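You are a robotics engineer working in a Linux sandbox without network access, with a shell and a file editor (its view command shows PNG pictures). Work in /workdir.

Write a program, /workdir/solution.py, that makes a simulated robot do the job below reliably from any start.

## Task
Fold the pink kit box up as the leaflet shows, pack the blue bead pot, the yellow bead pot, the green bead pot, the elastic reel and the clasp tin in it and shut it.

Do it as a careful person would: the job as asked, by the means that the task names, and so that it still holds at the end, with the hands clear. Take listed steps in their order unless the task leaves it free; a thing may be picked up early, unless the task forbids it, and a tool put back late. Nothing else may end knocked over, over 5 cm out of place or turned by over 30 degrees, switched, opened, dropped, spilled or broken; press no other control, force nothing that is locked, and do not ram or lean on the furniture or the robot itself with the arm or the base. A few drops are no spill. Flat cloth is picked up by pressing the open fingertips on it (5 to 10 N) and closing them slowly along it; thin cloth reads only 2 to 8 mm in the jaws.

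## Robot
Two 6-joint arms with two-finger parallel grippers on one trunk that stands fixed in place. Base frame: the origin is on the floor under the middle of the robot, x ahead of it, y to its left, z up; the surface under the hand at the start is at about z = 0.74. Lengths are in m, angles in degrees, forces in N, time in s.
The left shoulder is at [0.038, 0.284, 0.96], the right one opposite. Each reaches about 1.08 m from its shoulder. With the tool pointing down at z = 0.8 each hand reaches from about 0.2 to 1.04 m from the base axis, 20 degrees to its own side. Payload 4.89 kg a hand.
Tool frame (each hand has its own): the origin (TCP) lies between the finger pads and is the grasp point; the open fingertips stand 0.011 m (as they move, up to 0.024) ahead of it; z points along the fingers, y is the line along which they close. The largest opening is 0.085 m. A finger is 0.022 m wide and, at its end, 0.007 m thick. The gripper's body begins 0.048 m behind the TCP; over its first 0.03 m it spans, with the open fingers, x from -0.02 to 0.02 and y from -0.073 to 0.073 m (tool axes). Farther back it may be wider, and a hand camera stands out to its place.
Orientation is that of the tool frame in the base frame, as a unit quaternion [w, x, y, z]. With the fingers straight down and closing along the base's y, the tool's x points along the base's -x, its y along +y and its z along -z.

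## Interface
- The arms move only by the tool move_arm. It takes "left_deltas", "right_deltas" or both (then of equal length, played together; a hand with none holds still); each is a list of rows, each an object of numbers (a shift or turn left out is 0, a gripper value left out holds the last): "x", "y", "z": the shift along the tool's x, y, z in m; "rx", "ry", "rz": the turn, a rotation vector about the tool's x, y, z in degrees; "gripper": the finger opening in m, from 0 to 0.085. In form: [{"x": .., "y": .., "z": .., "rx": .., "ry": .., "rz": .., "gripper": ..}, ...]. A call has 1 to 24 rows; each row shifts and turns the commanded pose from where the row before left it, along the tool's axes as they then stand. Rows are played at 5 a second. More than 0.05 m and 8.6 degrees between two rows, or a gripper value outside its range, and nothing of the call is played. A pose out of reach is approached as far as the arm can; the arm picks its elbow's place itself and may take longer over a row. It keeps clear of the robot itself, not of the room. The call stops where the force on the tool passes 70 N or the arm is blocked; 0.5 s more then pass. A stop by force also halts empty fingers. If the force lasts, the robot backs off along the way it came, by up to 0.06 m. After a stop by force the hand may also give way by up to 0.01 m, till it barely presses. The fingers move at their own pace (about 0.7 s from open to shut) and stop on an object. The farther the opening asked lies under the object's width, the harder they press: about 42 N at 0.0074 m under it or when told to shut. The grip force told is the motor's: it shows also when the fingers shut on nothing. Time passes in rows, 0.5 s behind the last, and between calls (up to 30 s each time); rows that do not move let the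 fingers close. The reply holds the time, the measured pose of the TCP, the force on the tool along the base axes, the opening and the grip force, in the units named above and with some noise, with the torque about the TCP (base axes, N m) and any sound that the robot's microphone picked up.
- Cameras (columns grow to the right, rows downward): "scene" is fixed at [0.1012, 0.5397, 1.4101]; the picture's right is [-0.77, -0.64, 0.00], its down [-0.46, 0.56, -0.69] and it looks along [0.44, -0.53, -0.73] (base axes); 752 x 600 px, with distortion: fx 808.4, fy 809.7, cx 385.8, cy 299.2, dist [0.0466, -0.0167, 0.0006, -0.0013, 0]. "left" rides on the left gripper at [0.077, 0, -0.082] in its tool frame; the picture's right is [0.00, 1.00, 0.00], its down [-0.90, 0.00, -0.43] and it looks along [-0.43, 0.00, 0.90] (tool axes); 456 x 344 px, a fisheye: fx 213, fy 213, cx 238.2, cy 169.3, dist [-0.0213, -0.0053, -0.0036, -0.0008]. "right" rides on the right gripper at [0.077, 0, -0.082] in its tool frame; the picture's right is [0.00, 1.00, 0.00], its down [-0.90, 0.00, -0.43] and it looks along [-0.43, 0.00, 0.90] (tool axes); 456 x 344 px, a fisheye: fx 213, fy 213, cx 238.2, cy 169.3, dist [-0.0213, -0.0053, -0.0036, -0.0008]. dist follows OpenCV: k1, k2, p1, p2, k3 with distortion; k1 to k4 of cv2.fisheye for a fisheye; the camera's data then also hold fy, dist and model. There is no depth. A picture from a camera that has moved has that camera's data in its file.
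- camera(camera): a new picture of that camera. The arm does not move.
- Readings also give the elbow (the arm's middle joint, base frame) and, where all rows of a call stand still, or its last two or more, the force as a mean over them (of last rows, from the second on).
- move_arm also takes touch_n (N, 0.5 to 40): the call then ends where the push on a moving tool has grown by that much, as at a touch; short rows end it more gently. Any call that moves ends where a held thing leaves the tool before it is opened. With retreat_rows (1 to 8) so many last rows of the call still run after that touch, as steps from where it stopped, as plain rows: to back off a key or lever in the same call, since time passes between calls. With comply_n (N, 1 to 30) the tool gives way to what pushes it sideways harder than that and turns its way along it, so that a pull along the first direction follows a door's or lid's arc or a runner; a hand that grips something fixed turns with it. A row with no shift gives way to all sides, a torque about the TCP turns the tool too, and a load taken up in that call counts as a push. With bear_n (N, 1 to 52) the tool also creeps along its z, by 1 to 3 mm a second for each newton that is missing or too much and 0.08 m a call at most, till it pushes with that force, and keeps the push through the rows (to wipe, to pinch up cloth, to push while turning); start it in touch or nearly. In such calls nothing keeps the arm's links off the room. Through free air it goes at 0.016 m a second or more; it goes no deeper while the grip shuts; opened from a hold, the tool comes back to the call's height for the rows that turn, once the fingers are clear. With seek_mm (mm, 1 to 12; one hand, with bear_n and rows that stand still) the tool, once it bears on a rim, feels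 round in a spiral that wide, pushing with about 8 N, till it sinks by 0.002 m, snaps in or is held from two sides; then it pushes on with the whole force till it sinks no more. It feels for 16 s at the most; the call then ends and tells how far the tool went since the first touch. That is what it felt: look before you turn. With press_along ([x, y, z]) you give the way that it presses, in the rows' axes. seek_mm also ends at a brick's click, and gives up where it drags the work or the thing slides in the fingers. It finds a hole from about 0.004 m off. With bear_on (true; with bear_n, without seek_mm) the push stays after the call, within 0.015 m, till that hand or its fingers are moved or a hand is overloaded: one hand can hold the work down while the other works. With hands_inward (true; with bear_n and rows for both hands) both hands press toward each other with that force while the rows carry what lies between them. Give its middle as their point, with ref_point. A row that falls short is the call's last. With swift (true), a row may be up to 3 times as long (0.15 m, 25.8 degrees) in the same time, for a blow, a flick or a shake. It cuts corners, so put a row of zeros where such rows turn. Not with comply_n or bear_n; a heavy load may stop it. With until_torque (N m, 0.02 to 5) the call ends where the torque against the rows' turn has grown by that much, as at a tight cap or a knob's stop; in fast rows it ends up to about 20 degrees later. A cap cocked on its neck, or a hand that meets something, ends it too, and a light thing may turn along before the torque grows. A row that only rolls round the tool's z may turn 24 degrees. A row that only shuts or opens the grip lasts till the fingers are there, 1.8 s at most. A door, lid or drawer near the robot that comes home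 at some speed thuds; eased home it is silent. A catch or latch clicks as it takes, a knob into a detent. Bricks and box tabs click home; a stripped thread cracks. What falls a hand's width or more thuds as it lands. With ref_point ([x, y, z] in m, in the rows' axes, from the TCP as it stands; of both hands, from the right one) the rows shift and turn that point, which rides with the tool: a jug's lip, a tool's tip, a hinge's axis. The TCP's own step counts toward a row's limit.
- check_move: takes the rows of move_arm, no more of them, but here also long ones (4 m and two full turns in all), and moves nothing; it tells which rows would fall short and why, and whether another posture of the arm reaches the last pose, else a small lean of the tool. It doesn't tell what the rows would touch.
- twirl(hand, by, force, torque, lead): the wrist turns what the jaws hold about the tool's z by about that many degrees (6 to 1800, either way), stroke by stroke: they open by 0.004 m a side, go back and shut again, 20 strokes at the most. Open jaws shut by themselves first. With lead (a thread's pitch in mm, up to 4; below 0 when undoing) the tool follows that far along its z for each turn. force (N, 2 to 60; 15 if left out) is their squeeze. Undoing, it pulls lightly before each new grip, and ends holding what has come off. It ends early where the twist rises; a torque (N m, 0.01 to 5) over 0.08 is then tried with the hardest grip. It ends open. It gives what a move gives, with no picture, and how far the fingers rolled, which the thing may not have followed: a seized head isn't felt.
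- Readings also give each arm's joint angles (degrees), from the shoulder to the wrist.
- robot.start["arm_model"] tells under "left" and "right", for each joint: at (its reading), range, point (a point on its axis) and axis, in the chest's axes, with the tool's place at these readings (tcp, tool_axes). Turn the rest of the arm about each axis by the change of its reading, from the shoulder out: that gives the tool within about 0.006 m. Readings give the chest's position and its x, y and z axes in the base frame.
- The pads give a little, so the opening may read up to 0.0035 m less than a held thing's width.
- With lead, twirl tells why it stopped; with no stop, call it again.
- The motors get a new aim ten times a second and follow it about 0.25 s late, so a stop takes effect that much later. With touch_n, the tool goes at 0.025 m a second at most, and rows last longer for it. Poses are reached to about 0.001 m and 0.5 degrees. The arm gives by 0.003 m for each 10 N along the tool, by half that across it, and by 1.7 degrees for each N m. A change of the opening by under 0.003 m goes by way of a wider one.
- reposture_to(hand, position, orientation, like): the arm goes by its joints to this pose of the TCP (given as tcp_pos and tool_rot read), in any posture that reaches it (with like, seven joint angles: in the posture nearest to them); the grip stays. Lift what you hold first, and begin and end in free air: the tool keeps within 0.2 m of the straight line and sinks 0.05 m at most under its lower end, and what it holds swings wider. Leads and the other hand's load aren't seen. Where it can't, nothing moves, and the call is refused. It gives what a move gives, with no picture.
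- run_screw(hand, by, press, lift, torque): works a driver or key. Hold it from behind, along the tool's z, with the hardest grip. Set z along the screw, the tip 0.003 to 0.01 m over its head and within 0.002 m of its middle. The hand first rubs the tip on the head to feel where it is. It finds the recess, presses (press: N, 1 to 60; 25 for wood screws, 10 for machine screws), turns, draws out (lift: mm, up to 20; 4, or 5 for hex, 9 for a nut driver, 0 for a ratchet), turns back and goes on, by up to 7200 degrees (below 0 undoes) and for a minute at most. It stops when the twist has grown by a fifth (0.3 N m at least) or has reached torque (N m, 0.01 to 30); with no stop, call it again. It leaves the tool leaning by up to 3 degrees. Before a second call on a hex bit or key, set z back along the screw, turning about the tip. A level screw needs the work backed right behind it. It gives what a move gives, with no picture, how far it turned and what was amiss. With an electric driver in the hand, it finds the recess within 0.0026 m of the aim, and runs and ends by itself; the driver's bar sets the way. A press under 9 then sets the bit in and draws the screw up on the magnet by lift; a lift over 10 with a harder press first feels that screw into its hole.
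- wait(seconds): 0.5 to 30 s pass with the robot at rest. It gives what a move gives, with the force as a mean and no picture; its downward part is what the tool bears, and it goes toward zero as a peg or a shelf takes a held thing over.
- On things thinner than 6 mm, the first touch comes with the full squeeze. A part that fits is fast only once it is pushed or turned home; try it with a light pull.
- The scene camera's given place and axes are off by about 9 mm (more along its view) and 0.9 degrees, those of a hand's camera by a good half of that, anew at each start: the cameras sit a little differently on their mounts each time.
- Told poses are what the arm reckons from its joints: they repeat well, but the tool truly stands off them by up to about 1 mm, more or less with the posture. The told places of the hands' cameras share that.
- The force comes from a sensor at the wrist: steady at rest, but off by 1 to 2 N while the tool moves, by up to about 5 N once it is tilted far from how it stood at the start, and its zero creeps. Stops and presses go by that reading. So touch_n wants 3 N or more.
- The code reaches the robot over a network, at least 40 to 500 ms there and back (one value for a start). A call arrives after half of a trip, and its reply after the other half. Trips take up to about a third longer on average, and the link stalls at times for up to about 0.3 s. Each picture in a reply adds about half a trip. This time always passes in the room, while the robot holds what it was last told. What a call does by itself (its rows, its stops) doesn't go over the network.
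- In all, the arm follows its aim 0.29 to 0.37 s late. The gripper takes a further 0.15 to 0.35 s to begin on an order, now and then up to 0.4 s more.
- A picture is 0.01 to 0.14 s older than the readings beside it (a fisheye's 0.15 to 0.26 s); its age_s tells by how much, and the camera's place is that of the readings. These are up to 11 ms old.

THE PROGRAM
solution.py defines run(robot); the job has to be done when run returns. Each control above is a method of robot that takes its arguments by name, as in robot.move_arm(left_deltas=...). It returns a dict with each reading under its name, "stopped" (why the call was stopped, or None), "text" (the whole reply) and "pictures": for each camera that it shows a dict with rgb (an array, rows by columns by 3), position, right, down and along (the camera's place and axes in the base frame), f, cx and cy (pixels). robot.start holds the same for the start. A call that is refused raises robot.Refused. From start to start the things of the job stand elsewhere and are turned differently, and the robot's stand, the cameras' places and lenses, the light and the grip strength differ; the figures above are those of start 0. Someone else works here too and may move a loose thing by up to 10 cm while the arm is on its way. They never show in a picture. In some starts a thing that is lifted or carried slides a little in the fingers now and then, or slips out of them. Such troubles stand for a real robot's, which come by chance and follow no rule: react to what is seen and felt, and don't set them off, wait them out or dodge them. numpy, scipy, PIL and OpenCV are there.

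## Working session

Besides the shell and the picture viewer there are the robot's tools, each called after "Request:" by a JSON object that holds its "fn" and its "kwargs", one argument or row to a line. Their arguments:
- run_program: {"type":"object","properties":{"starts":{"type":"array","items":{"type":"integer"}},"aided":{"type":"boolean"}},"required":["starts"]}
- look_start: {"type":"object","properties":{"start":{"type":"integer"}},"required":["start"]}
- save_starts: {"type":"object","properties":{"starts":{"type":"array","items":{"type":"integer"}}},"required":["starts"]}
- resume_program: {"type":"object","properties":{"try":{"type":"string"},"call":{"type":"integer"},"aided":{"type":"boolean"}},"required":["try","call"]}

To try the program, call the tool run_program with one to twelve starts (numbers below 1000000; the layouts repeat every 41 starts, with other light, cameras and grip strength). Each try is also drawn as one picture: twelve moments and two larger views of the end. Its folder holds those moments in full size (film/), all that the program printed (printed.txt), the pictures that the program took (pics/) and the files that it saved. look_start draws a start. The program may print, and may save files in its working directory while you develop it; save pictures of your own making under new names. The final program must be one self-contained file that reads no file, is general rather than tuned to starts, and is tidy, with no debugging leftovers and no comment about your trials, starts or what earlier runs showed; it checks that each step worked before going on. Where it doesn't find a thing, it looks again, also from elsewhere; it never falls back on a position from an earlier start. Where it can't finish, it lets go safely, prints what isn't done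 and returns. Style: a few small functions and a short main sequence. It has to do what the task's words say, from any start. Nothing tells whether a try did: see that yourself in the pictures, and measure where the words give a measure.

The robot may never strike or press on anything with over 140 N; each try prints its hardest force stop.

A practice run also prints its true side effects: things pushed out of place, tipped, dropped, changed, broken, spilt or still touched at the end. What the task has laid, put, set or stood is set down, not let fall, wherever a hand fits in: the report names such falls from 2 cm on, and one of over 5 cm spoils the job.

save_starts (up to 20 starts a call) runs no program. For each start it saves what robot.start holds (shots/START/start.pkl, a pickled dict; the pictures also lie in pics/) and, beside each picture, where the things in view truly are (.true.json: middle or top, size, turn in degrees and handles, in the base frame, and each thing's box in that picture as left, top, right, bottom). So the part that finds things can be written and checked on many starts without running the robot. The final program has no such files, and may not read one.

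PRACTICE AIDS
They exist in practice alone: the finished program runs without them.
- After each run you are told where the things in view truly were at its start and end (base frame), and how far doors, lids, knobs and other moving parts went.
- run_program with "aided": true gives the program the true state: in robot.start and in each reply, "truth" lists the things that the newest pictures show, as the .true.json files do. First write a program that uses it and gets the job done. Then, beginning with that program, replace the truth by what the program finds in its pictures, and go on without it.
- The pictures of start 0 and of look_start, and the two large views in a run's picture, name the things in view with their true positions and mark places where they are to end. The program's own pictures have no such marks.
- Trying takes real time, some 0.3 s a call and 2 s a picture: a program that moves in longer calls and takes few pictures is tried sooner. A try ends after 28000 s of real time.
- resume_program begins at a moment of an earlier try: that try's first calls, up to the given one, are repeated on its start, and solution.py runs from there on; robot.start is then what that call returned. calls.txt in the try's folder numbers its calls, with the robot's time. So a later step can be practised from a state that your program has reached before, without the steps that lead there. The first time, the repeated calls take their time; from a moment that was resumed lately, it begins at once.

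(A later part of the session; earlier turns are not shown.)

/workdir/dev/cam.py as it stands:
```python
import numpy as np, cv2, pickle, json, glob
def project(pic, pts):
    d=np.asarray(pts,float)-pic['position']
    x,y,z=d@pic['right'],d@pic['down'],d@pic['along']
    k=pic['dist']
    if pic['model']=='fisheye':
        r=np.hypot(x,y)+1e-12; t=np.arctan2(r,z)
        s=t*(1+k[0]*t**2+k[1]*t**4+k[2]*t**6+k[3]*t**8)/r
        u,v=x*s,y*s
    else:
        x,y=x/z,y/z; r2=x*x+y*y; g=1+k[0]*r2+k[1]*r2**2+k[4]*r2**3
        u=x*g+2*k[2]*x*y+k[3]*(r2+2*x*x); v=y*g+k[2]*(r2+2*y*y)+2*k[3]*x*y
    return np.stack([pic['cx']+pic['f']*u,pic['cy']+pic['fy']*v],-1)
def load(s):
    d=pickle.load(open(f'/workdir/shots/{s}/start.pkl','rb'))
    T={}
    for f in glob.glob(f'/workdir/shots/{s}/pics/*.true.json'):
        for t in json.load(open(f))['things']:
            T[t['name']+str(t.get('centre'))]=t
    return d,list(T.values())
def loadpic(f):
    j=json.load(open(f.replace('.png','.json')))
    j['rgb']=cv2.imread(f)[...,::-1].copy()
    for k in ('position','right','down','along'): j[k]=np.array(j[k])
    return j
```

```bash
cd /workdir && cat dev/src/e_steps.py
```

```text
# ---------------------------------------------------------------- getting ready

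def look_round(cell, places, yaws):
    """Pictures from both hands, each over one of two places."""
    places, pictures = sorted(places, key=lambda place: -place[1]), []
    for yaw in yaws:
        cell.travel({hand: tool(place, yaw) for hand, place in zip(HANDS, places)}, dict.fromkeys(HANDS, 0))
        pictures += [cell.picture(hand) for hand in HANDS]
    return pictures


def find_box(cell, mounts=()):
    """Searches the table for the box from high up; gives the pictures that show it."""
    angles = cell.box.angles if cell.box else {}
    pictures = [cell.picture(hand) for hand in HANDS]
    rough = search_box(angles, pictures)
    for ahead in (0.5, 0.35, 0.65):
        middle = carry(rough.pose, (-0.05, 0.03, 0.3)) if rough else np.array([ahead, 0, TABLE + 0.3])
        middle[:2] = middle[:2].clip((0.35, -0.15), (0.7, 0.15))
        pictures = look_round(cell, (middle + 0.2 * Y, middle - 0.2 * Y), (110, 250, 180))
        rough = search_box(angles, pictures)
        if rough:
            box, support = fit_box(rough, pictures, mounts)
            if sum(support.values()) > 50 and box_is_there(box, pictures):
                cell.box = box
                return pictures
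    raise Trouble('the box is not to be seen')


def survey(cell):
    """Finds the blank, calibrates the hand cameras on it and maps the table."""
    mounts = list(cell.mounts.values())
    pictures = find_box(cell, mounts)
    pictures += look_round(cell, carry(cell.box.pose, [(0, -0.1, 0.13), (0, 0.2, 0.13)]), (180,))
    cell.box, cell.support = fit_box(cell.box, pictures, mounts)
    cell.ground = Ground(cell.box, pictures)
    cell.note_things(pictures)


def best_move(cell, borne, free, turns):
    """The (x, y, turn) of the box that best puts `borne` on the table and `free` in the clear."""
    box, ground = cell.box, cell.ground
    moves = np.array(list(product(np.arange(-12, 13) / 100, np.arange(-20, 13) / 100, turns)))

    def moved(points, share=1.0):
        (x, y, yaw), (u, v, _) = share * moves.T[..., None], np.transpose(points)
        x, y = x + u * cos(yaw) - v * sin(yaw), y + u * sin(yaw) + v * cos(yaw)
        return carry(box.pose, np.stack([x, y, 0 * x], axis=-1))[..., :2]

    def room(places):
        gaps = [norm(places - pose[:2, 3]) - 0.025 for pose in cell.things.values()]
        return np.min([ground.read(ground.room, places), places[..., 0] - 0.15, *gaps], axis=(0, 2))

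    outline = np.vstack(list(Box(shift(), box.angles).outlines().values()))[::3]
    swept = np.min([room(moved(outline, share)) for share in (0.25, 0.5, 0.75, 1)], axis=0)
    effort = (2 + norm(moves * (20, 20, 0.08)) + crowding(swept + 0.005)) * moves.any(axis=1)
    places = moved(free)
    away = norm(abs(places) - ARM_ROOT[:2])
    reach = np.min([away - 0.28, 0.84 - away, places[..., 0] - 0.185], axis=(0, 2))
    inland = ground.read(ground.inland, moved(borne)).min(axis=1)
    return moves[(crowding(np.array([inland, room(places), reach])).sum(axis=0) + effort).argmin()]


def make_room(cell, borne, free):
    """Slides the box to where the next folds can be made: by its front wall, or under a fingertip."""
    walled = cell.box.angles['inner wall'] > 45
    x, y, yaw = best_move(cell, borne, free, range(-20, 21, 5) if walled else [0])
    if not (x or y or yaw):
        return
    slide = [shift(x * share, y * share) @ turn(Z, yaw * share) for share in (0, 0, 0.25, 0.5, 0.75, 1, 1)]
    start = tool((0, -0.078, 0.028)) if walled else tool((0, 0.03, 0.005))
    job = cell.begin([start, slide[-1] @ start], IN_PLACE, gap=0.035 * walled, touched=FRONT)
    cell.look(job.hand)
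    job.land(start)
    if walled:
        job.grip(0)
    job.move([pose @ shift(z=-0.006 * (not walled)) @ start for pose in slide], step=0.008)
    if walled:
        job.grip(0.035)
    cell.box.pose = cell.box.pose @ slide[-1]
    cell.lift(job.hand)
    cell.look(*HANDS)


# ---------------------------------------------------------------- folding

IN_PLACE = [(shift(), spin) for spin in HALF_TURNS]
FRONT = ('front wall', 'wall top', 'inner wall', 'left front ear', 'right front ear')
COVER = ('back wall', 'lid', 'flap', 'left wing', 'right wing')
ON_FRONT_WALL = np.array([tool((0, -0.0828, 0.053), yaw, (0, -lean))
                          for yaw in range(-135, -44, 15) for lean in (10, 18)])


def finger(x, z, lean=0):
    """A shut hand in a crease's frame, with the near edge of its tip at x and z."""
    return tool((x, 0, z), 0, (lean, 0), at=(-0.011, 0, TIP))


def at_crease(name, offsets=(0,)):
    return [(PANELS[name].crease @ shift(y=y), spin) for y in offsets for spin in HALF_TURNS]


def confirm(cell, angles, slack=15):
    """Looks whether the creases rest at these angles."""
    cell.box = cell.box.bent(angles)
    cell.look(*HANDS)
    for name, angle in angles.items():
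        if abs(cell.box.angles[name] - angle) > slack:
            raise Trouble(f'the {name} rests at {cell.box.angles[name]:.0f} degrees')


def pry_up(job, reach):
    """Lifts a flat panel by its edge: once to loosen it, then till it stands."""
    outside = finger(reach + 0.011, 0.003)
    loosen = [finger(reach * cos(a) - 0.01, reach * sin(a) - 0.0007) for a in range(0, 37, 3)]
    stand = [finger((reach - 0.007) * cos(a), reach * (sin(a) - 0.23)) for a in range(15, 61, 5)]
    job.land(outside)
    for _ in range(3):
        job.move([finger(reach + 0.004, -0.0007)] + loosen, step=0.003)
        job.move([finger(reach + 0.009, 0.4 * reach), outside, outside], step=0.008)
        if job.push([finger(reach + 0.002, 0.001)] + stand + [finger(-0.008, 0.72 * reach)], step=0.005) > 1.8:
            return
        job.move([finger(reach + 0.011, 0.8 * reach), outside, outside], step=0.008)
    raise Trouble('the card does not come up')


def fold_up(cell, name, overbend, rest):
    """Bends a side, a wing or the flap so far over that it springs back to `rest`."""
    crease, reach = PANELS[name].crease, PANELS[name].reach
    bend = [finger(0.73 * reach * cos(a) - 0.002, 0.73 * reach * sin(a)) for a in np.linspace(60, overbend, 9)]
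    job = cell.begin([finger(reach + 0.011, 0), bend[3], bend[-1]], at_crease(name, (0, -0.02, 0.02)),
                     cell.holds(carry(crease, grid([-0.11], (-0.03, 0, 0.03)))),
                     touched=[name], stages=[{name: 90}, {name: overbend}])
    pry_up(job, reach)
    job.move(bend[4:])
    cell.arms.wait(15)
    job.move(bend[::-1] + [finger(0.8 * reach, 0.7 * reach)], step=0.01)
    cell.lift(job.hand)
    cell.lift(cell.holder)
    confirm(cell, {name: rest})


def fold_ear(cell, side, end):
    """Sweeps an ear round into the box, then nudges its side upright again."""
    name, sx, sy = f'{side} {end} ear', SIDES[side], 1 if end == 'back' else -1

    def orbit(angle, radius=0.046, z=0.011):
        place = sx * (0.08 - radius * sin(angle)), sy * (0.078 + radius * cos(angle)), z
        lean = sx * np.interp(angle, (-38, -5, 20, 90), (0, 12, 12, 0)), sy * np.interp(angle, (-20, 45), (0, 10))
        return tool(place, 90, lean)

    def nudge(x, z=0.035):
        return tool((sx * x, sy * 0.055, z), 90, (0, sy * 6))

    start, sweep = orbit(-38, 0.054), [orbit(a) for a in np.linspace(-20, 149, 16)]
    ways = [(shift(), turn(Z, spin)) for spin in range(0, 360, 30)]
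    job = cell.begin([start, orbit(0), orbit(45), orbit(90), sweep[-1], nudge(0.087), nudge(0.112)], ways,
                     cell.holds(grid((-0.025, 0, 0.025), [-sy * 0.035])), touched=[name, f'{side} side'])
    job.land(start)
    job.move(sweep)
    job.move(sweep[:5:-1] + [orbit(45, z=0.075)])
    job.move([nudge(0.112, 0.075)] * 2 + [nudge(0.112)] * 2 + [nudge(0.1)] + [nudge(0.087)] * 6
             + [nudge(0.095), nudge(0.11), nudge(0.11, HOVER)], step=0.03)
    confirm(cell, {name: 88, f'{side} side': 88})


def lift_front(cell):
    """Lifts the whole front strip by its edge and creases it at the floor."""
    def arc(angles, radius=0.1005):
        return [finger(radius * cos(a), (radius + 0.004 * cos(a) - 0.005 * sin(a)) * sin(a) - 0.0007 * (a == 0))
                for a in angles]

    outside = finger(0.1155, 0.003)
    job = cell.begin([outside, *arc((45, 90))], at_crease('front wall'), cell.holds([(0, 0.045, 0)]), touched=FRONT)
    job.land(outside)
    for radius in (0.1005, 0.1005, 0.099, 0.098, 0.097):
        job.move([finger(0.1095, -0.0007), *arc((0, 1, 2, 3), radius)], step=0.003)
        if job.push(arc(range(4, 41, 2), radius)) > 1.3:
            break
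        job.move([finger(0.1155, 0.05), outside, outside], step=0.008)
    else:
        raise Trouble('the front strip does not come up')
    job.move(arc(range(45, 91, 5)))
    job.move([finger(0.0585, 0.09), finger(0.1085, 0.07), finger(0.1085, 0.12)], step=0.02)
    confirm(cell, {'front wall': 38, 'wall top': 3, 'inner wall': 3}, slack=20)


def roll_front(cell):
    """Rolls the inner wall over the front ears and clicks its tabs into the floor."""
    gap, ahead = 0.045, 0.0212

    def jaws(y, z, lean=0, at=0.0):
        return tool((0, y, z), 0, (0, lean), at=(0, -at, ahead))

    back = gap / 2 + 0.0065
    wall = [jaws(-0.083 - 0.09 * cos(a), 0.09 * sin(a), -10, back) for a in np.linspace(35, 90, 8)]
    over = [jaws(-0.079 + 0.044 * sin(a), 0.053 + 0.04 * cos(a), -10 * cos(a), back) for a in range(0, 91, 10)]
    seat = [jaws(y, z, 3, gap / 2) for y, z in ((-.054, .005), (-.062, .005), (-.083, .012), (-.083, .012),
                                                (-.083, .012), (-.083, .004))]
    start, astride = jaws(-0.185, 0.05, -10, back), jaws(-0.078, 0.018)
    job = cell.begin([start, wall[-1], over[-1], seat[0]], IN_PLACE, cell.holds([(0, 0.045, 0)]), gap, FRONT)
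    job.land(start)
    job.move(wall)
    job.move(over)
    job.move([jaws(-0.066, 0.04), astride], step=0.004)
    for _ in range(3):
        job.move(seat, step=0.003)
        job.move([astride], step=0.006)
        thickness = job.grip(0)
        job.grip(gap)
        if thickness < 0.0125:
            cell.lift(job.hand)
            cell.box = cell.box.bent(dict.fromkeys(FRONT, 90))
            return
    raise Trouble('the tabs are not in their slots')


def crease_back_wall(cell):
    """Lifts the cover by its flap, so that a finger fits under it afterwards."""
    def pinch(angle, z=0.018):
        pull = 0.002 * min(angle / 10, 1)
        return PANELS['back wall'].folded(angle) @ tool((0, 0.2846 + 0.17 * z + pull, z), 0, (0, 10))

    job = cell.begin([pinch(0), pinch(43)], IN_PLACE, ON_FRONT_WALL, 0.03, touched=COVER, press=0.007)
    job.land(pinch(0))
    if not 0.0007 < job.grip(0) < 0.008:
        raise Trouble('the fingers missed the flap')
    job.move([pinch(a) for a in (3, 6, 10, 15, 20, 25, 30, 35, 40, 43)])
    job.move([pinch(a) for a in range(40, 14, -5)])
    job.grip(0.04)
    job.move([pinch(15, 0.07), shift(z=0.03) @ pinch(15, 0.07)])
    confirm(cell, {'back wall': 18, 'lid': 1, 'flap': 80}, slack=10)


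def hook(angle):
    """A finger under the far end of the lid, with the cover raised by this angle."""
    return finger(0.18 * cos(angle), 0.18 * sin(angle), np.interp(angle, (25, 80), (28, 10)))


def swing_cover_up(cell, then=()):
    """Hooks a finger under the lid and stands the back wall upright."""
    swing = [hook(a) for a in np.linspace(max(cell.box.angles['back wall'] - 20, 5.5), 90, 20)]
    start = shift(0.05) @ swing[0]
    job = cell.begin([start, swing[10], swing[-1], *then], at_crease('back wall'), ON_FRONT_WALL,
                     touched=COVER, press=0.007)
    job.land(start)
    job.move(swing[:1], step=0.008)
    job.move(swing)
    return job


def raise_back_wall(cell):
    job = swing_cover_up(cell)
    cell.arms.wait(10)
    job.move([hook(a) for a in range(85, 29, -5)] + [shift(0.05) @ hook(30)])
    confirm(cell, {'back wall': 48}, slack=20)


def shut(cell):
    """Lowers the lid, tucks its flap behind the front wall and presses it home."""
    def on_lid(angle):
        return finger(0.002 * sin(angle) - 0.11 * cos(angle), 0.051 + 0.11 * sin(angle) + 0.002 * cos(angle),
                      np.clip(angle, 0, 15))

    job = swing_cover_up(cell, [on_lid(45), on_lid(13)])
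    job.move([on_lid(a) for a in (85, 75, 65, 55, 48, 42)], step=0.012)
    stand = shift(z=0.007 + 0.003) @ np.linalg.inv(cell.box.pose) @ cell.arms.aim[cell.holder]
    tucker, cell.holder = Job(cell, cell.holder, shift(), stand), None
    tucker.move([shift(z=0.004)] * 2 + [shift(y=-0.025)], step=0.01)
    job.move([on_lid(a) for a in (36, 31, 25, 21)], step=0.007)
    tucker.move([shift(y=0.004)], step=0.004)
    if job.push([on_lid(12)], step=0.004) > 9:
        raise Trouble('the flap or a wing has caught on a wall')
    tucker.move([shift(y=-0.025), shift(0, -0.07, 0.06)], step=0.03)
    job.move([on_lid(-2)], step=0.003)
    cell.arms.wait(20)
    job.move([shift(z=0.025) @ on_lid(-2)], step=0.003)
    cell.lift(job.hand)
    confirm(cell, dict.fromkeys(COVER, 90), slack=8)


# ---------------------------------------------------------------- packing

def grasp(width, z=0.002):
    """The hand on a thing that stands at the origin."""
    return tool((0, 0, z), at=(0, 0, np.interp(width, (0.02, 0.04, 0.06), (0.0237, 0.0219, 0.0185))))


def find_thing(cell, name):
    """Looks from one place after another until the thing is seen."""
    for x, yaw in product((-0.13, 0.0), (180, 120, 240)):
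        if name in cell.things:
            return
        places = carry(cell.box.pose, [(x, -0.18, 0.3), (x, 0.2, 0.3)])
        cell.note_things(look_round(cell, places, [yaw]))
    if name not in cell.things:
        raise Trouble(f'the {name} is not to be seen')


def pick(cell, name):
    """Picks the thing up after a close look at it."""
    width = THINGS[name][0]
    yaws = range(0, 360, 180 if name == 'clasp tin' else 20)
    tilts = [shift(z=-0.011 * abs(sin(tilt))) @ turn(Y, tilt, 0.022 * Z) for tilt in (0, -20, 20, -38, 38)]
    for _ in range(4):
        find_thing(cell, name)
        planned = cell.things.pop(name)
        frame = np.linalg.inv(cell.box.pose) @ planned
        ways = [(frame @ turn(Z, yaw), tilt) for yaw in yaws for tilt in tilts]
        job = cell.begin([grasp(width)], ways, gap=width + 0.022)
        aim = cell.box.pose @ job.frame
        seen = cell.look(job.hand).get(name)
        if seen is not None and norm((seen - planned)[:3, 3]) < 0.012:
            break
    else:
        raise Trouble(f'the {name} is not where it seemed to be')
    twist = np.degrees(np.arctan(planned[:3, 1] @ seen[:3, 0] / (planned[:3, 0] @ seen[:3, 0] + 1e-9)))
    job.frame = np.linalg.inv(cell.box.pose) @ shift(*(seen - planned)[:3, 3]) @ aim
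    job.frame = job.frame @ turn(Z, twist * (name == 'clasp tin'))
    job.land(grasp(width))
    if abs(job.grip(width - 0.012) - width + 0.001) > 0.005:
        raise Trouble(f'the fingers missed the {name}')
    del cell.things[name]
    return job


def pack(cell, name):
    """Sets the thing down in its place in the box."""
    width, slot = THINGS[name]
    job = pick(cell, name)
    hand = job.hand
    frame = shift(*slot, CARD) @ turn(Z, 90 * (abs(slot[1]) > abs(slot[0])))
    job = cell.begin([grasp(width)], [(frame @ half, job.spin) for half in HALF_TURNS], gap=cell.arms.gap[hand], hands=[hand])
    cell.look(hand)
    if cell.arms.opening(hand) < width - 0.007:
        raise Trouble(f'the {name} has slipped out')
    job.move([grasp(width, 0.025)] * 3, step=0.03)
    cell.arms.move({hand: job.path([grasp(width, 0)])}, step=0.003, touch_n=4)
    job.grip(width + 0.008)
    cell.lift(hand)
    seen = cell.look(hand).get(name)
    if seen is None or abs(np.linalg.inv(cell.box.pose) @ seen)[:2, 3].max() > 0.058:
        raise Trouble(f'the {name} is not in the box')


# ---------------------------------------------------------------- the job

def steps():
    """The job in order, as (what it achieves, function, arguments)."""
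    floor = [*grid((-0.05, 0.05), (-0.05, 0.06)), (0, -0.09, 0), (0, 0.13, 0)]
    yield 'room for the sides', make_room, (floor, [*grid((-.155, .155), [0]), *grid((-.135, .135), (-.14, .14))])
    for side in SIDES:
        yield f'{side} side up', fold_up, (f'{side} side', 152, 88)
    for end, side in product(('back', 'front'), SIDES):
        yield f'{side} {end} ear in', fold_ear, (side, end)
    yield 'room for the front', make_room, (floor, grid((-.02, .02), (-.21, -.24)))
    yield 'front wall up', lift_front, ()
    yield 'inner wall rolled over', roll_front, ()
    yield 'room for the wings', make_room, ([*floor, *grid((-.04, .04), [.2])], grid((-.145, .145), [.22]))
    for side in SIDES:
        yield f'{side} wing in', fold_up, (f'{side} wing', 138, 82)
    yield 'room for the lid', make_room, ([*floor, (0, .18, 0)], grid([0], (-.12, .36, .43)))
    yield 'flap in', fold_up, ('flap', 148, 88)
    yield 'back wall creased', crease_back_wall, ()
    yield 'back wall up', raise_back_wall, ()
    for name in THINGS:
        yield f'{name} packed', pack, (name,)
    yield 'lid shut', shut, ()


def let_go(cell):
    """Opens any hand that grips something and lifts both hands clear."""
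    arms = cell.arms
    for hand in HANDS:
        if arms.opening(hand) > arms.gap[hand] + 0.0007:
            arms.move({hand: [arms.aim[hand]]}, gaps={hand: min(arms.opening(hand) + 0.012, 0.085)})
    cell.lift(*HANDS)


def attempt(cell, goal, step, arguments):
    """Does a step, taking a fresh look and trying again where it goes wrong."""
    for tries in range(3):
        try:
            if tries and cell.ground:
                cell.note_things(find_box(cell))
            step(cell, *arguments)
            return True
        except (Trouble, cell.arms.robot.Refused) as trouble:
            print(f'{goal}: {trouble}')
            let_go(cell)
    return False


def run(robot):
    cell = Cell(robot)
    to_do = [('blank found', survey, ()), *steps()]
    while to_do and attempt(cell, *to_do[0]):
        del to_do[0]
    cell.lift(*HANDS)
    cell.travel({hand: parked(hand) for hand in HANDS})
    print('Not done: ' + ', '.join(goal for goal, _, _ in to_do) if to_do else 'The box is packed and shut.')
```

```bash
cd /workdir && cat dev/dbg.py && cat dev/mk.py && cat dev/log.sh && cat dev/rp.py && cat dev/mock.py
```

```text
# ======== dev add-on
import builtins, pickle, time, traceback, base64, zlib
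np.set_printoptions(precision=1, suppress=True, linewidth=250)
def log(*a):
    with open('log.txt', 'a') as f: builtins.print(*a, file=f)
def print(*a):
    builtins.print(*a); log('PRINT', *a)
def short(n): return ''.join(w[0] for w in n.split()) if ' ' in n else n
class Spy:
    def __init__(s, r):
        s.r, s.start, s.Refused, s.n, s.t, s.truth, s.items = r, r.start, r.Refused, CALL0, 0, {}, []
        s.note(r.start); s.last = r.start
    def note(s, rep):
        s.t = rep.get('time_s', s.t)
        for t in rep.get('truth', []):
            s.truth[t['name'].replace('pink kit box ', '').replace('lid wing', 'wing').replace('lid flap', 'flap')] = dict(t, n=s.n)
            if t['name'] in ('bead pot', 'elastic reel', 'clasp tin'): s.items.append((s.n, t))
    def __getattr__(s, name):
        def call(**k):
            rep = getattr(s.r, name)(**k); s.n += 1; s.note(rep)
            if name != 'camera':
                s.last = rep
                who = [f.name for f in traceback.extract_stack()[-7:-1] if f.name not in ('move', 'follow', 'attempt', 'run', 'dev_attempt')]
                with open('moves.txt', 'a') as f:
                    builtins.print(s.n, s.t, '>'.join(who[-3:]), *['%s%d F%s g%.4f' % (h[0], len(k.get(h + '_deltas', [])), np.array(rep[h + '_wrist_force']), rep[h + '_finger_gap']) for h in HANDS], file=f)
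                extra = [l for l in rep['text'].split('\n') if l and not l.startswith(('time_s', 'left_', 'right_', 'chest', 'left joints', 'right joints', 'taken', 'stops so far'))]
                if extra: log('  [%d]' % s.n, who[-2:], ' | '.join(extra)[:250])
            return rep
        return call
def compare(cell, tag, seen=()):
    spy = cell.arms.robot; out = '  %d %s sup %d' % (spy.n, tag, sum(cell.support.values()))
    fresh = {k: t for k, t in spy.truth.items() if t['n'] >= spy.n - 1}
    b = fresh.get('pink kit box')
    if b:
        D = np.linalg.inv(shift(*b['centre'][:2], TABLE) @ turn(Z, b['yaw'])) @ cell.box.pose
        out += ' err%s' % np.array([D[0, 3] * 1e3, D[1, 3] * 1e3, np.degrees(np.arctan2(D[1, 0], D[0, 0]))])
    if hasattr(cell, 'was'):
        D = np.linalg.inv(cell.was) @ cell.box.pose
        v = np.array([D[0, 3] * 1e3, D[1, 3] * 1e3, np.degrees(np.arctan2(D[1, 0], D[0, 0]))])
        if abs(v).max() > 1.5: out += ' moved%s' % v
    cell.was = cell.box.pose
    old = cell.__dict__.setdefault('old', {})
    for n, a in cell.box.angles.items():
        t = fresh.get(n, {}).get('now'); o = old.setdefault(n, [0, 0])
        if abs(a - o[0]) > 3 or (t is not None and abs(t - o[1]) > 2):
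            out += ' %s=%.0f/%s' % (short(n), a, '?' if t is None else '%.0f' % t); old[n] = [a, o[1] if t is None else t]
    for n in seen:
        its = [t for k, t in spy.items if k >= spy.n - 10 and t['name'] in n]
        out += ' %s' % n[:3] + (':%.0f' % (1e3 * min(norm(t['centre'][:2] - seen[n][:2, 3]) for t in its)) if its else '')
    log(out)
def dev_look(self, *hands, _look=Cell.look):
    seen = _look(self, *hands); compare(self, 'look', seen if len(hands) == 1 else ()); return seen
Cell.look = dev_look
def dev_choose(self, *a, _c=Cell.choose):
    t0 = time.process_time(); hand, way, stand = _c(self, *a)
    S = np.linalg.inv(self.box.pose) @ stand
    log('  %d choose %s spin %.0f at %s | other tip %s lean %s yaw %.0f | cost %.1f (%.1fs)' % (self.arms.robot.n, hand, np.degrees(np.arctan2(way[1][1, 0], way[1][0, 0])), way[0][:2, 3] * 100, carry(S, Z * TIP) * 100, np.degrees(np.arcsin(-S[:2, 2])).round(), np.degrees(np.arctan2(S[1, 0], S[0, 0])), COST[0], time.process_time() - t0))
    return hand, way, stand
Cell.choose = dev_choose
COST = [0]
def dev_attempt(cell, goal, step, arguments, _a=attempt):
    spy = cell.arms.robot
    if SKIP[0]:
        if goal != SKIP[0]: return True
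        SKIP[0] = None
        st = pickle.loads(zlib.decompress(base64.b64decode(STATE)))
        cell.arms.aim, cell.arms.gap, cell.holder, cell.things = st['aim'], st['gap'], st['holder'], st['things']
        for h in HANDS: cell.mounts[h][:] = st['mounts'][h]
        cell.box = Box(*st['box']); cell.ground = Ground.__new__(Ground); cell.ground.__dict__.update(st['ground'])
        cell.ground.chart = Chart.__new__(Chart); cell.ground.chart.__dict__.update(st['chart'])
    if cell.ground:
        st = dict(aim=cell.arms.aim, gap=cell.arms.gap, holder=cell.holder, things=cell.things, mounts=cell.mounts, box=(cell.box.pose, cell.box.angles), call=spy.n,
                  ground={k: np.float32(v) for k, v in cell.ground.__dict__.items() if k != 'chart'}, chart=cell.ground.chart.__dict__)
        open('state_%s.pk' % goal.replace(' ', '_'), 'wb').write(zlib.compress(pickle.dumps(st)))
    if goal == UNTIL: raise StopIteration
    log('== %s  call %d t %.0f real %.0f' % (goal, spy.n, spy.t, time.time() - T0))
    ok = _a(cell, goal, step, arguments)
    if goal == 'blank found' and ok: compare(cell, 'survey', cell.things); log('  mounts', *[m * [1e3, 1e3, 1e3, 1, 1, 1] for m in cell.mounts.values()])
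    return ok
attempt = dev_attempt
def run(robot, _run=run):
    global T0; T0 = time.time()
    try: _run(Spy(robot))
    except StopIteration: pass
    except Exception: log(traceback.format_exc()[-1500:])
    log('end real %.0f' % (time.time() - T0), time.strftime('%T', time.gmtime(T0)))
"""mk.py [until=GOAL] [from=GOAL run=NNN] [final=1] [X=python]"""
import sys,glob,base64,pickle,zlib,os
a=dict(x.split('=',1) for x in sys.argv[1:])
src='\n\n'.join(open(f).read().strip('\n')+'\n' for f in sorted(glob.glob('/workdir/dev/src/*.py')))
if not a.get('final'):
    src=src.replace("        if total > ","        COST[0] = total\n        if total > ")
    state='';call=0
    if 'from' in a:
        R=glob.glob('/workdir/runs/%s_*'%a['run'])[0]
        raw=open('%s/state_%s.pk'%(R,a['from'].replace(' ','_')),'rb').read();state=base64.b64encode(raw).decode()
        call=pickle.loads(zlib.decompress(raw))['call'];print('resume',os.path.basename(R),'call',call)
    src+='\nUNTIL=%r;SKIP=[%r];CALL0=%d;STATE=%r\n'%(a.get('until'),a.get('from'),call,state)+open('/workdir/dev/dbg.py').read()
    if 'X' in a: src+='\n'+(open(a['X']).read() if os.path.exists(a['X']) else a['X'])+'\n'
open(a.get('out','/workdir/solution.py'),'w').write(src);compile(src,'s','exec')
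#!/bin/bash
# log.sh N [grep pattern] : logs of the last N runs
date +%T
for R in $(ls -d /workdir/runs/* | tail -${1:-1}); do echo "#### $(basename $R) $(tail -1 $R/calls.txt)"; grep -E "${2:-.}" $R/log.txt | cut -c1-${3:-220}; done
"""offline access to a run's pictures"""
import sys,glob,pickle,zlib,time,re;sys.path.insert(0,'/workdir/dev')
from cam import loadpic
exec(''.join(open(f).read() for f in sorted(glob.glob('/workdir/dev/src/*.py'))))
np.set_printoptions(precision=1,suppress=True,linewidth=200)
class Run:
    def __init__(s,n):
        s.R=R=glob.glob('/workdir/runs/%s*'%n)[0]
        s.states={f.split('state_')[1][:-3].replace('_',' '):pickle.loads(zlib.decompress(open(f,'rb').read())) for f in glob.glob(R+'/state_*')}
        calls=[int(l.split()[0]) for l in open(R+'/calls.txt') if 'camera' in l]
        files=[f for f in sorted(glob.glob(R+'/pics/*.png')) if '/000_' not in f]
        s.files=dict(zip(calls[::-1],files[::-1]));s.mounts=next(iter(s.states.values()))['mounts']
    def pic(s,c):
        f=s.files[c];return Picture(loadpic(f),s.mounts['left' if 'left' in f else 'right'].copy())
    def box(s,goal): return Box(*s.states[goal]['box'])
def overlay(p,box,txt=''):
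    im=p.data['rgb'][...,::-1].copy()
    for _,px in faces_seen(box,p).values(): cv2.polylines(im,[np.int32(px*16)],True,(0,255,0),1,shift=4)
    cv2.putText(im,txt,(2,16),0,.6,(0,255,255),2);return im
def classes(p):
    im=p.data['rgb'][...,::-1]//3;im[p.pink]=(180,120,255);im[p.table]=(200,100,0);return im
def save(ims,cols,scale=1):
    ims=ims+[ims[0]*0]*(-len(ims)%cols);im=cv2.vconcat([cv2.hconcat(ims[i:i+cols]) for i in range(0,len(ims),cols)])
    cv2.imwrite('/workdir/dev/m.png',cv2.resize(im,None,fx=scale,fy=scale,interpolation=cv2.INTER_AREA))
def diff(a,b): D=np.linalg.inv(a)@b;return np.array([D[0,3]*1e3,D[1,3]*1e3,np.degrees(np.arctan2(D[1,0],D[0,0]))])
import sys,glob,time;sys.path.insert(0,'/workdir/dev')
from lay import layout
src=''.join(open(f).read() for f in sorted(glob.glob('/workdir/dev/src/*.py')))
exec(src.replace("        if total > ","        COST.append(total)\n        if total > "))
np.set_printoptions(precision=2,suppress=True,linewidth=200)
COST=[];V='-v' in sys.argv
def ground_of(box,T):
    sh=[t for t in T if t['name']=='orange t-shirt'];lf=[t for t in T if t['name']=='leaflet']
    g=Ground.__new__(Ground);g.chart=ch=Chart(box.pose[:3,3],.6,.005);P=ch.points()
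    top=np.ones(P.shape[:2],np.uint8);top[0]=0;bas=np.zeros_like(top);lea=bas.copy()
    if sh:
        d=np.subtract(sh[0]['neck'],sh[0]['own_corners'][3]);a=np.degrees(np.arctan2(d[1],d[0])-np.arctan2(.188,-.066))
        F=shift(*sh[0]['neck'][:2])@turn(Z,a)@shift(-.007,-.099);L=carry(np.linalg.inv(F),P)
        top=np.uint8((L[...,0]>-.238)&(L[...,1]>-.744)&(L[...,0]<.5));bas=np.uint8((abs(L[...,0])<.115)&(abs(L[...,1])<.145))
    if lf:
        L=carry(np.linalg.inv(shift(*lf[0]['centre'])@turn(Z,lf[0]['yaw'])),P);lea=np.uint8((abs(L[...,0])<.21)&(L[...,1]>-.097)&(L[...,1]<.15))
    depth=ndimage.distance_transform_edt;taken=bas|lea;taken[0,0]=1
    g.inland=(depth(top)-depth(1-top))*.005;g.room=(depth(1-taken)-depth(taken))*.005
    h=np.minimum(.03-1.7*g.room,np.where(bas,.07,.28));g.clutter=(P+Z*h[...,None])[::2,::2][taken[::2,::2]>0]
    return g,'T'*bool(sh)+'L'*bool(lf)
class Robot:
    Refused=KeyError
    def __init__(s,d): s.start=d;s.t=0
    def move_arm(s,**k):
        for h in HANDS:
            for r in k.get(h+'_deltas',[]): assert norm([r['x'],r['y'],r['z']])<=.05 and norm([r['rx'],r['ry'],r['rz']])<=8.6
        s.t+=.8+.2*len(k.get('left_deltas') or k['right_deltas']);return dict(s.start,stopped=None)
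    def wait(s,seconds): s.t+=seconds;return s.start
W={}
def mv(self,paths,*a,_m=Arms.move,**k):
    n=len(next(iter(paths.values())))
    B={h:arm_balls(h,np.array(paths.get(h,[self.aim[h]]*n)),dict(k.get('gaps',())).get(h,self.gap[h])) for h in HANDS}
    (l,r,_),(q,_,_)=B.values()
    W['hh']=min(W.get('hh',9),(norm(l[:,:,None]-q[:,None])-r-r[:,None]).min())
    for h in paths:
        W['ob']=min(W.get('ob',9),(TREE.query(B[h][0],distance_upper_bound=.1)[0]-r).min());W['roll']=max(W.get('roll',0),abs(roll_of(h,np.array(paths[h]))).max());W['sp']=min(W.get('sp',9),B[h][2].min()+.006)
    return _m(self,paths,*a,**k)
Arms.move=mv
Arms.pose=lambda self,h,_p=Arms.pose:self.aim[h] if hasattr(self,'aim') else _p(self,h)
import inspect
def push(self,poses,**k): self.move(poses+poses[-1:]*3,**k);return 30 if inspect.currentframe().f_back.f_code.co_name=='hold' else 5
Job.push=push
def grip(self,gap,_g=Job.grip):
    _g(self,gap);f=inspect.currentframe().f_back;w=f.f_code.co_name
    if w in('pack','place'): self.cell.real[f.f_locals['name']]=self.cell.box.pose@self.frame
    return {'roll_front':.0096,'crease_back_wall':.003}.get(w,gap+.011)
Job.grip=grip
def look(self,*h,**k): self.things.update(self.real);return dict(self.real)
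Cell.look=look
def choose(self,*a,_c=Cell.choose):
    hand,way,stand=_c(self,*a);S=np.linalg.inv(self.box.pose)@stand
    if V: print('    %s spin %.0f | other tip %s lean %s yaw %.0f | %.1f'%(hand,np.degrees(np.arctan2(way[1][1,0],way[1][0,0])),carry(S,Z*TIP)*100,np.degrees(np.arcsin(-S[:2,2])).round(),np.degrees(np.arctan2(S[1,0],S[0,0])),COST[-1]))
    if V and COST[-1]>30:
        P=np.array(Job(self,None,*way).path(a[0]));c,r,sp=arm_balls(hand,P,a[3]);c2,r2,sp2=arm_balls(other(hand),stand,0)
        O=self.obstacles(a[4]);d,i=O.query(c);d=d-r;k=np.unravel_index(d.argmin(),d.shape);d2,i2=self.obstacles((),a[5]).query(c2);d2=d2-r2
        hh=norm(c[:,:,None]-c2)-r[:,None]-r2;kk=np.unravel_index(hh.argmin(),hh.shape)
        print('    WHY',goal,hand,'spare',(sp*1e3).round(),'roll',roll_of(hand,P).round(),'ob %.0f key%d ball%d at'%(d.min()*1e3,*k),O.data[i[k]],'| other sp %.0f ob %.0f b%d | hh %.0f'%(sp2*1e3,d2.min()*1e3,d2.argmin(),hh.min()*1e3),*kk)
    return hand,way,stand
Cell.choose=choose
for s in [int(a) for a in sys.argv[1:] if a!='-v'] or range(40):
    d,T,c,yaw=layout(s);r=Robot(d);cell=Cell(r);cell.box=Box(shift(c.real,c.imag,TABLE)@turn(Z,yaw));cell.ground,has=ground_of(cell.box,T)
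    TREE=cKDTree(np.vstack([cell.ground.clutter,TRUNK]))
    its=[t for n in('bead pot','elastic reel','clasp tin') for t in T if t['name']==n];its=its[:1]*(5-len(its))+its
    cell.real={n:shift(*t['centre'][:2],TABLE)@turn(Z,t['yaw']+90) for n,t in zip(THINGS,its)};cell.things=dict(cell.real)
    for h,p in zip(HANDS,sorted(carry(cell.box.pose,[(0,-.1,.13),(0,.2,.13)]),key=lambda p:-p[1])): cell.arms.aim[h]=tool(p,180);cell.arms.gap[h]=0
    msg='';t0=time.time()
    for goal,f,a in steps():
        W.clear();COST.clear();p0=cell.box.pose
        if V: print(goal)
        try: f(cell,*a)
        except Trouble as e: msg+=' [%s FAIL %.0f]'%(goal,max(COST));continue
        if 'room' in goal and p0 is not cell.box.pose: D=np.linalg.inv(p0)@cell.box.pose;msg+=' mv(%.0f,%.0f,%.0f)'%(*D[:2,3]*100,np.degrees(np.arctan2(D[1,0],D[0,0])))
        bad=['c%.0f'%max(COST)]*int(max(COST,default=0)>40) if COST else []
        bad+=['%s%.0f'%(k,W[k]*1e3) for k in('hh','ob','sp') if W.get(k,9)<.006]+['%s%.0f'%(k,W[k]) for k,l in(('roll',163),) if W.get(k,0)>l]
        if bad: msg+=' [%s %s]'%(goal,' '.join(bad))
    print(s,has,'yaw %.0f x %.2f t %.0f cpu %.0f'%(yaw,c.real,r.t,time.time()-t0),msg,flush=True)
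```

```bash
cd /workdir; ls; ls tries 2>/dev/null | tail -5; nproc
```

```text
dev
pics
runs
shots
solution.py
start0
2
```

```bash
cd /workdir && R=$(ls -d runs/042*); cut -c1-200 $R/log.txt | grep -v ' look ' | head -90
```

```text
== blank found  call 0 t 0 real 0
  14 survey sup 1183 err[ 0.5  0.6 -0.4] ela:2 blu:2 cla:1 yel:1 gre:2
  mounts [ 0.6 -2.2  0.2  0.4 -0.   0.2] [  3.   -0.9 -10.9   0.2   0.1   0.3]
== room for the sides  call 14 t 24 real 46
  14 choose left spin 0 at [0. 0.] | other tip [-1.7 27.1 18.7] lean [-0.  0.] yaw 11 | cost 0.4 (0.0s)
== right side up  call 22 t 40 real 76
  22 choose left spin 0 at [ 7.6 -2. ] | other tip [-3.1  2.5  0.5] lean [-10.  17.] yaw 30 | cost 1.4 (0.6s)
== left side up  call 40 t 98 real 187
  40 choose right spin 0 at [-7.6  2. ] | other tip [ 2.3 -2.5  0.6] lean [ 10. -17.] yaw 2 | cost 3.0 (0.5s)
== right back ear in  call 58 t 157 real 302
  58 choose right spin -90 at [0. 0.] | other tip [-2.5 -2.9  0.5] lean [ -0. -20.] yaw 0 | cost 1.2 (0.9s)
== left back ear in  call 71 t 191 real 367
  71 choose right spin -60 at [0. 0.] | other tip [ 0.  -2.9  0.5] lean [ -0. -20.] yaw -0 | cost 1.0 (0.9s)
== right front ear in  call 85 t 227 real 440
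  86 choose left spin 180 at [0. 0.] | other tip [3.  2.4 0.6] lean [-17.  10.] yaw 88 | cost 2.7 (0.6s)
== left front ear in  call 99 t 262 real 506
  99 choose left spin 180 at [0. 0.] | other tip [-3.   2.4  0.6] lean [17. 10.] yaw 92 | cost 2.2 (0.7s)
== room for the front  call 113 t 297 real 573
== front wall up  call 113 t 297 real 574
  114 choose left spin 0 at [ 0.  -8.2] | other tip [0.  4.5 0.3] lean [-0.  0.] yaw 90 | cost 3.6 (0.2s)
PRINT front wall up: the front wall rests at 10 degrees
  140 choose left spin 0 at [ 0.  -8.2] | other tip [-1.   3.8  0.6] lean [20.  0.] yaw 62 | cost 5.2 (0.1s)
== inner wall rolled over  call 154 t 388 real 734
  154 choose left spin 0 at [0. 0.] | other tip [0.6 3.5 0.7] lean [-10.  17.] yaw -28 | cost 7.0 (0.1s)
  [171] ['roll_front'] heard: click, click
== room for the wings  call 175 t 445 real 827
  176 choose left spin 0 at [0. 0.] | other tip [-0.6  9.6 13.3] lean [-8. 14.] yaw -21 | cost 0.4 (0.0s)
== right wing in  call 186 t 465 real 861
  186 choose right spin 0 at [ 7.2 22.2] | other tip [-2.6 19.1  0.6] lean [-17. -10.] yaw -32 | cost 1.7 (0.4s)
  [195] ['fold_up', 'pry_up'] stopped in row 9 (right hand): the force on the tool passed its limit at 70 N (the readings are from after the stop); the commanded pose is now the measured one
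PRINT right wing in: stopped in row 9 (right hand): the force on the tool passed its limit at 70 N (the readings are from after the stop); the commanded pose is now the measured one
  207 choose left spin 0 at [ 7.2 20.2] | other tip [-3.5 24.7  0.5] lean [-10.  17.] yaw 30 | cost 1.9 (0.4s)
== left wing in  call 225 t 566 real 1006
  225 choose right spin 0 at [-7.2 22.2] | other tip [ 2.7 19.7  0.6] lean [ 10. -17.] yaw 2 | cost 3.4 (0.3s)
PRINT left wing in: the left wing rests at 159 degrees
  255 choose right spin 180 at [-7.2 24.2] | other tip [ 3.1 20.1  0.8] lean [  0. -30.] yaw -27 | cost 3.7 (0.3s)
== room for the lid  call 277 t 725 real 1246
  277 choose left spin 0 at [0. 0.] | other tip [-11.5  24.2  10. ] lean [-0. -0.] yaw -0 | cost 2.0 (0.0s)
== flap in  call 285 t 741 real 1267
  285 choose right spin 0 at [-2.  28.5] | other tip [ 1.9 18.   0.6] lean [ 10. -17.] yaw 2 | cost 2.0 (0.4s)
== back wall creased  call 303 t 800 real 1364
  303 choose right spin 0 at [0. 0.] | other tip [-0.  -8.3  5.3] lean [  0. -10.] yaw -45 | cost 18.6 (0.0s)
  317 choose right spin 0 at [0. 0.] | other tip [-0.  -8.3  5.3] lean [  0. -18.] yaw -44 | cost 16.7 (0.0s)
== back wall up  call 332 t 856 real 1436
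PRINT back wall up: there is no room for the hands
  344 choose left spin 180 at [0.  8.2] | other tip [-0.  -8.3  5.3] lean [  0. -10.] yaw -135 | cost 12.3 (0.0s)
PRINT back wall up: the holding hand does not bear on the card
  363 choose left spin 180 at [0.  8.2] | other tip [-0.  -8.3  5.3] lean [  0. -10.] yaw -135 | cost 3.3 (0.0s)
PRINT back wall up: the holding hand does not bear on the card
PRINT Not done: back wall up, blue bead pot packed, yellow bead pot packed, green bead pot packed, elastic reel packed, clasp tin packed, lid shut
end real 1532 14:30:27
```

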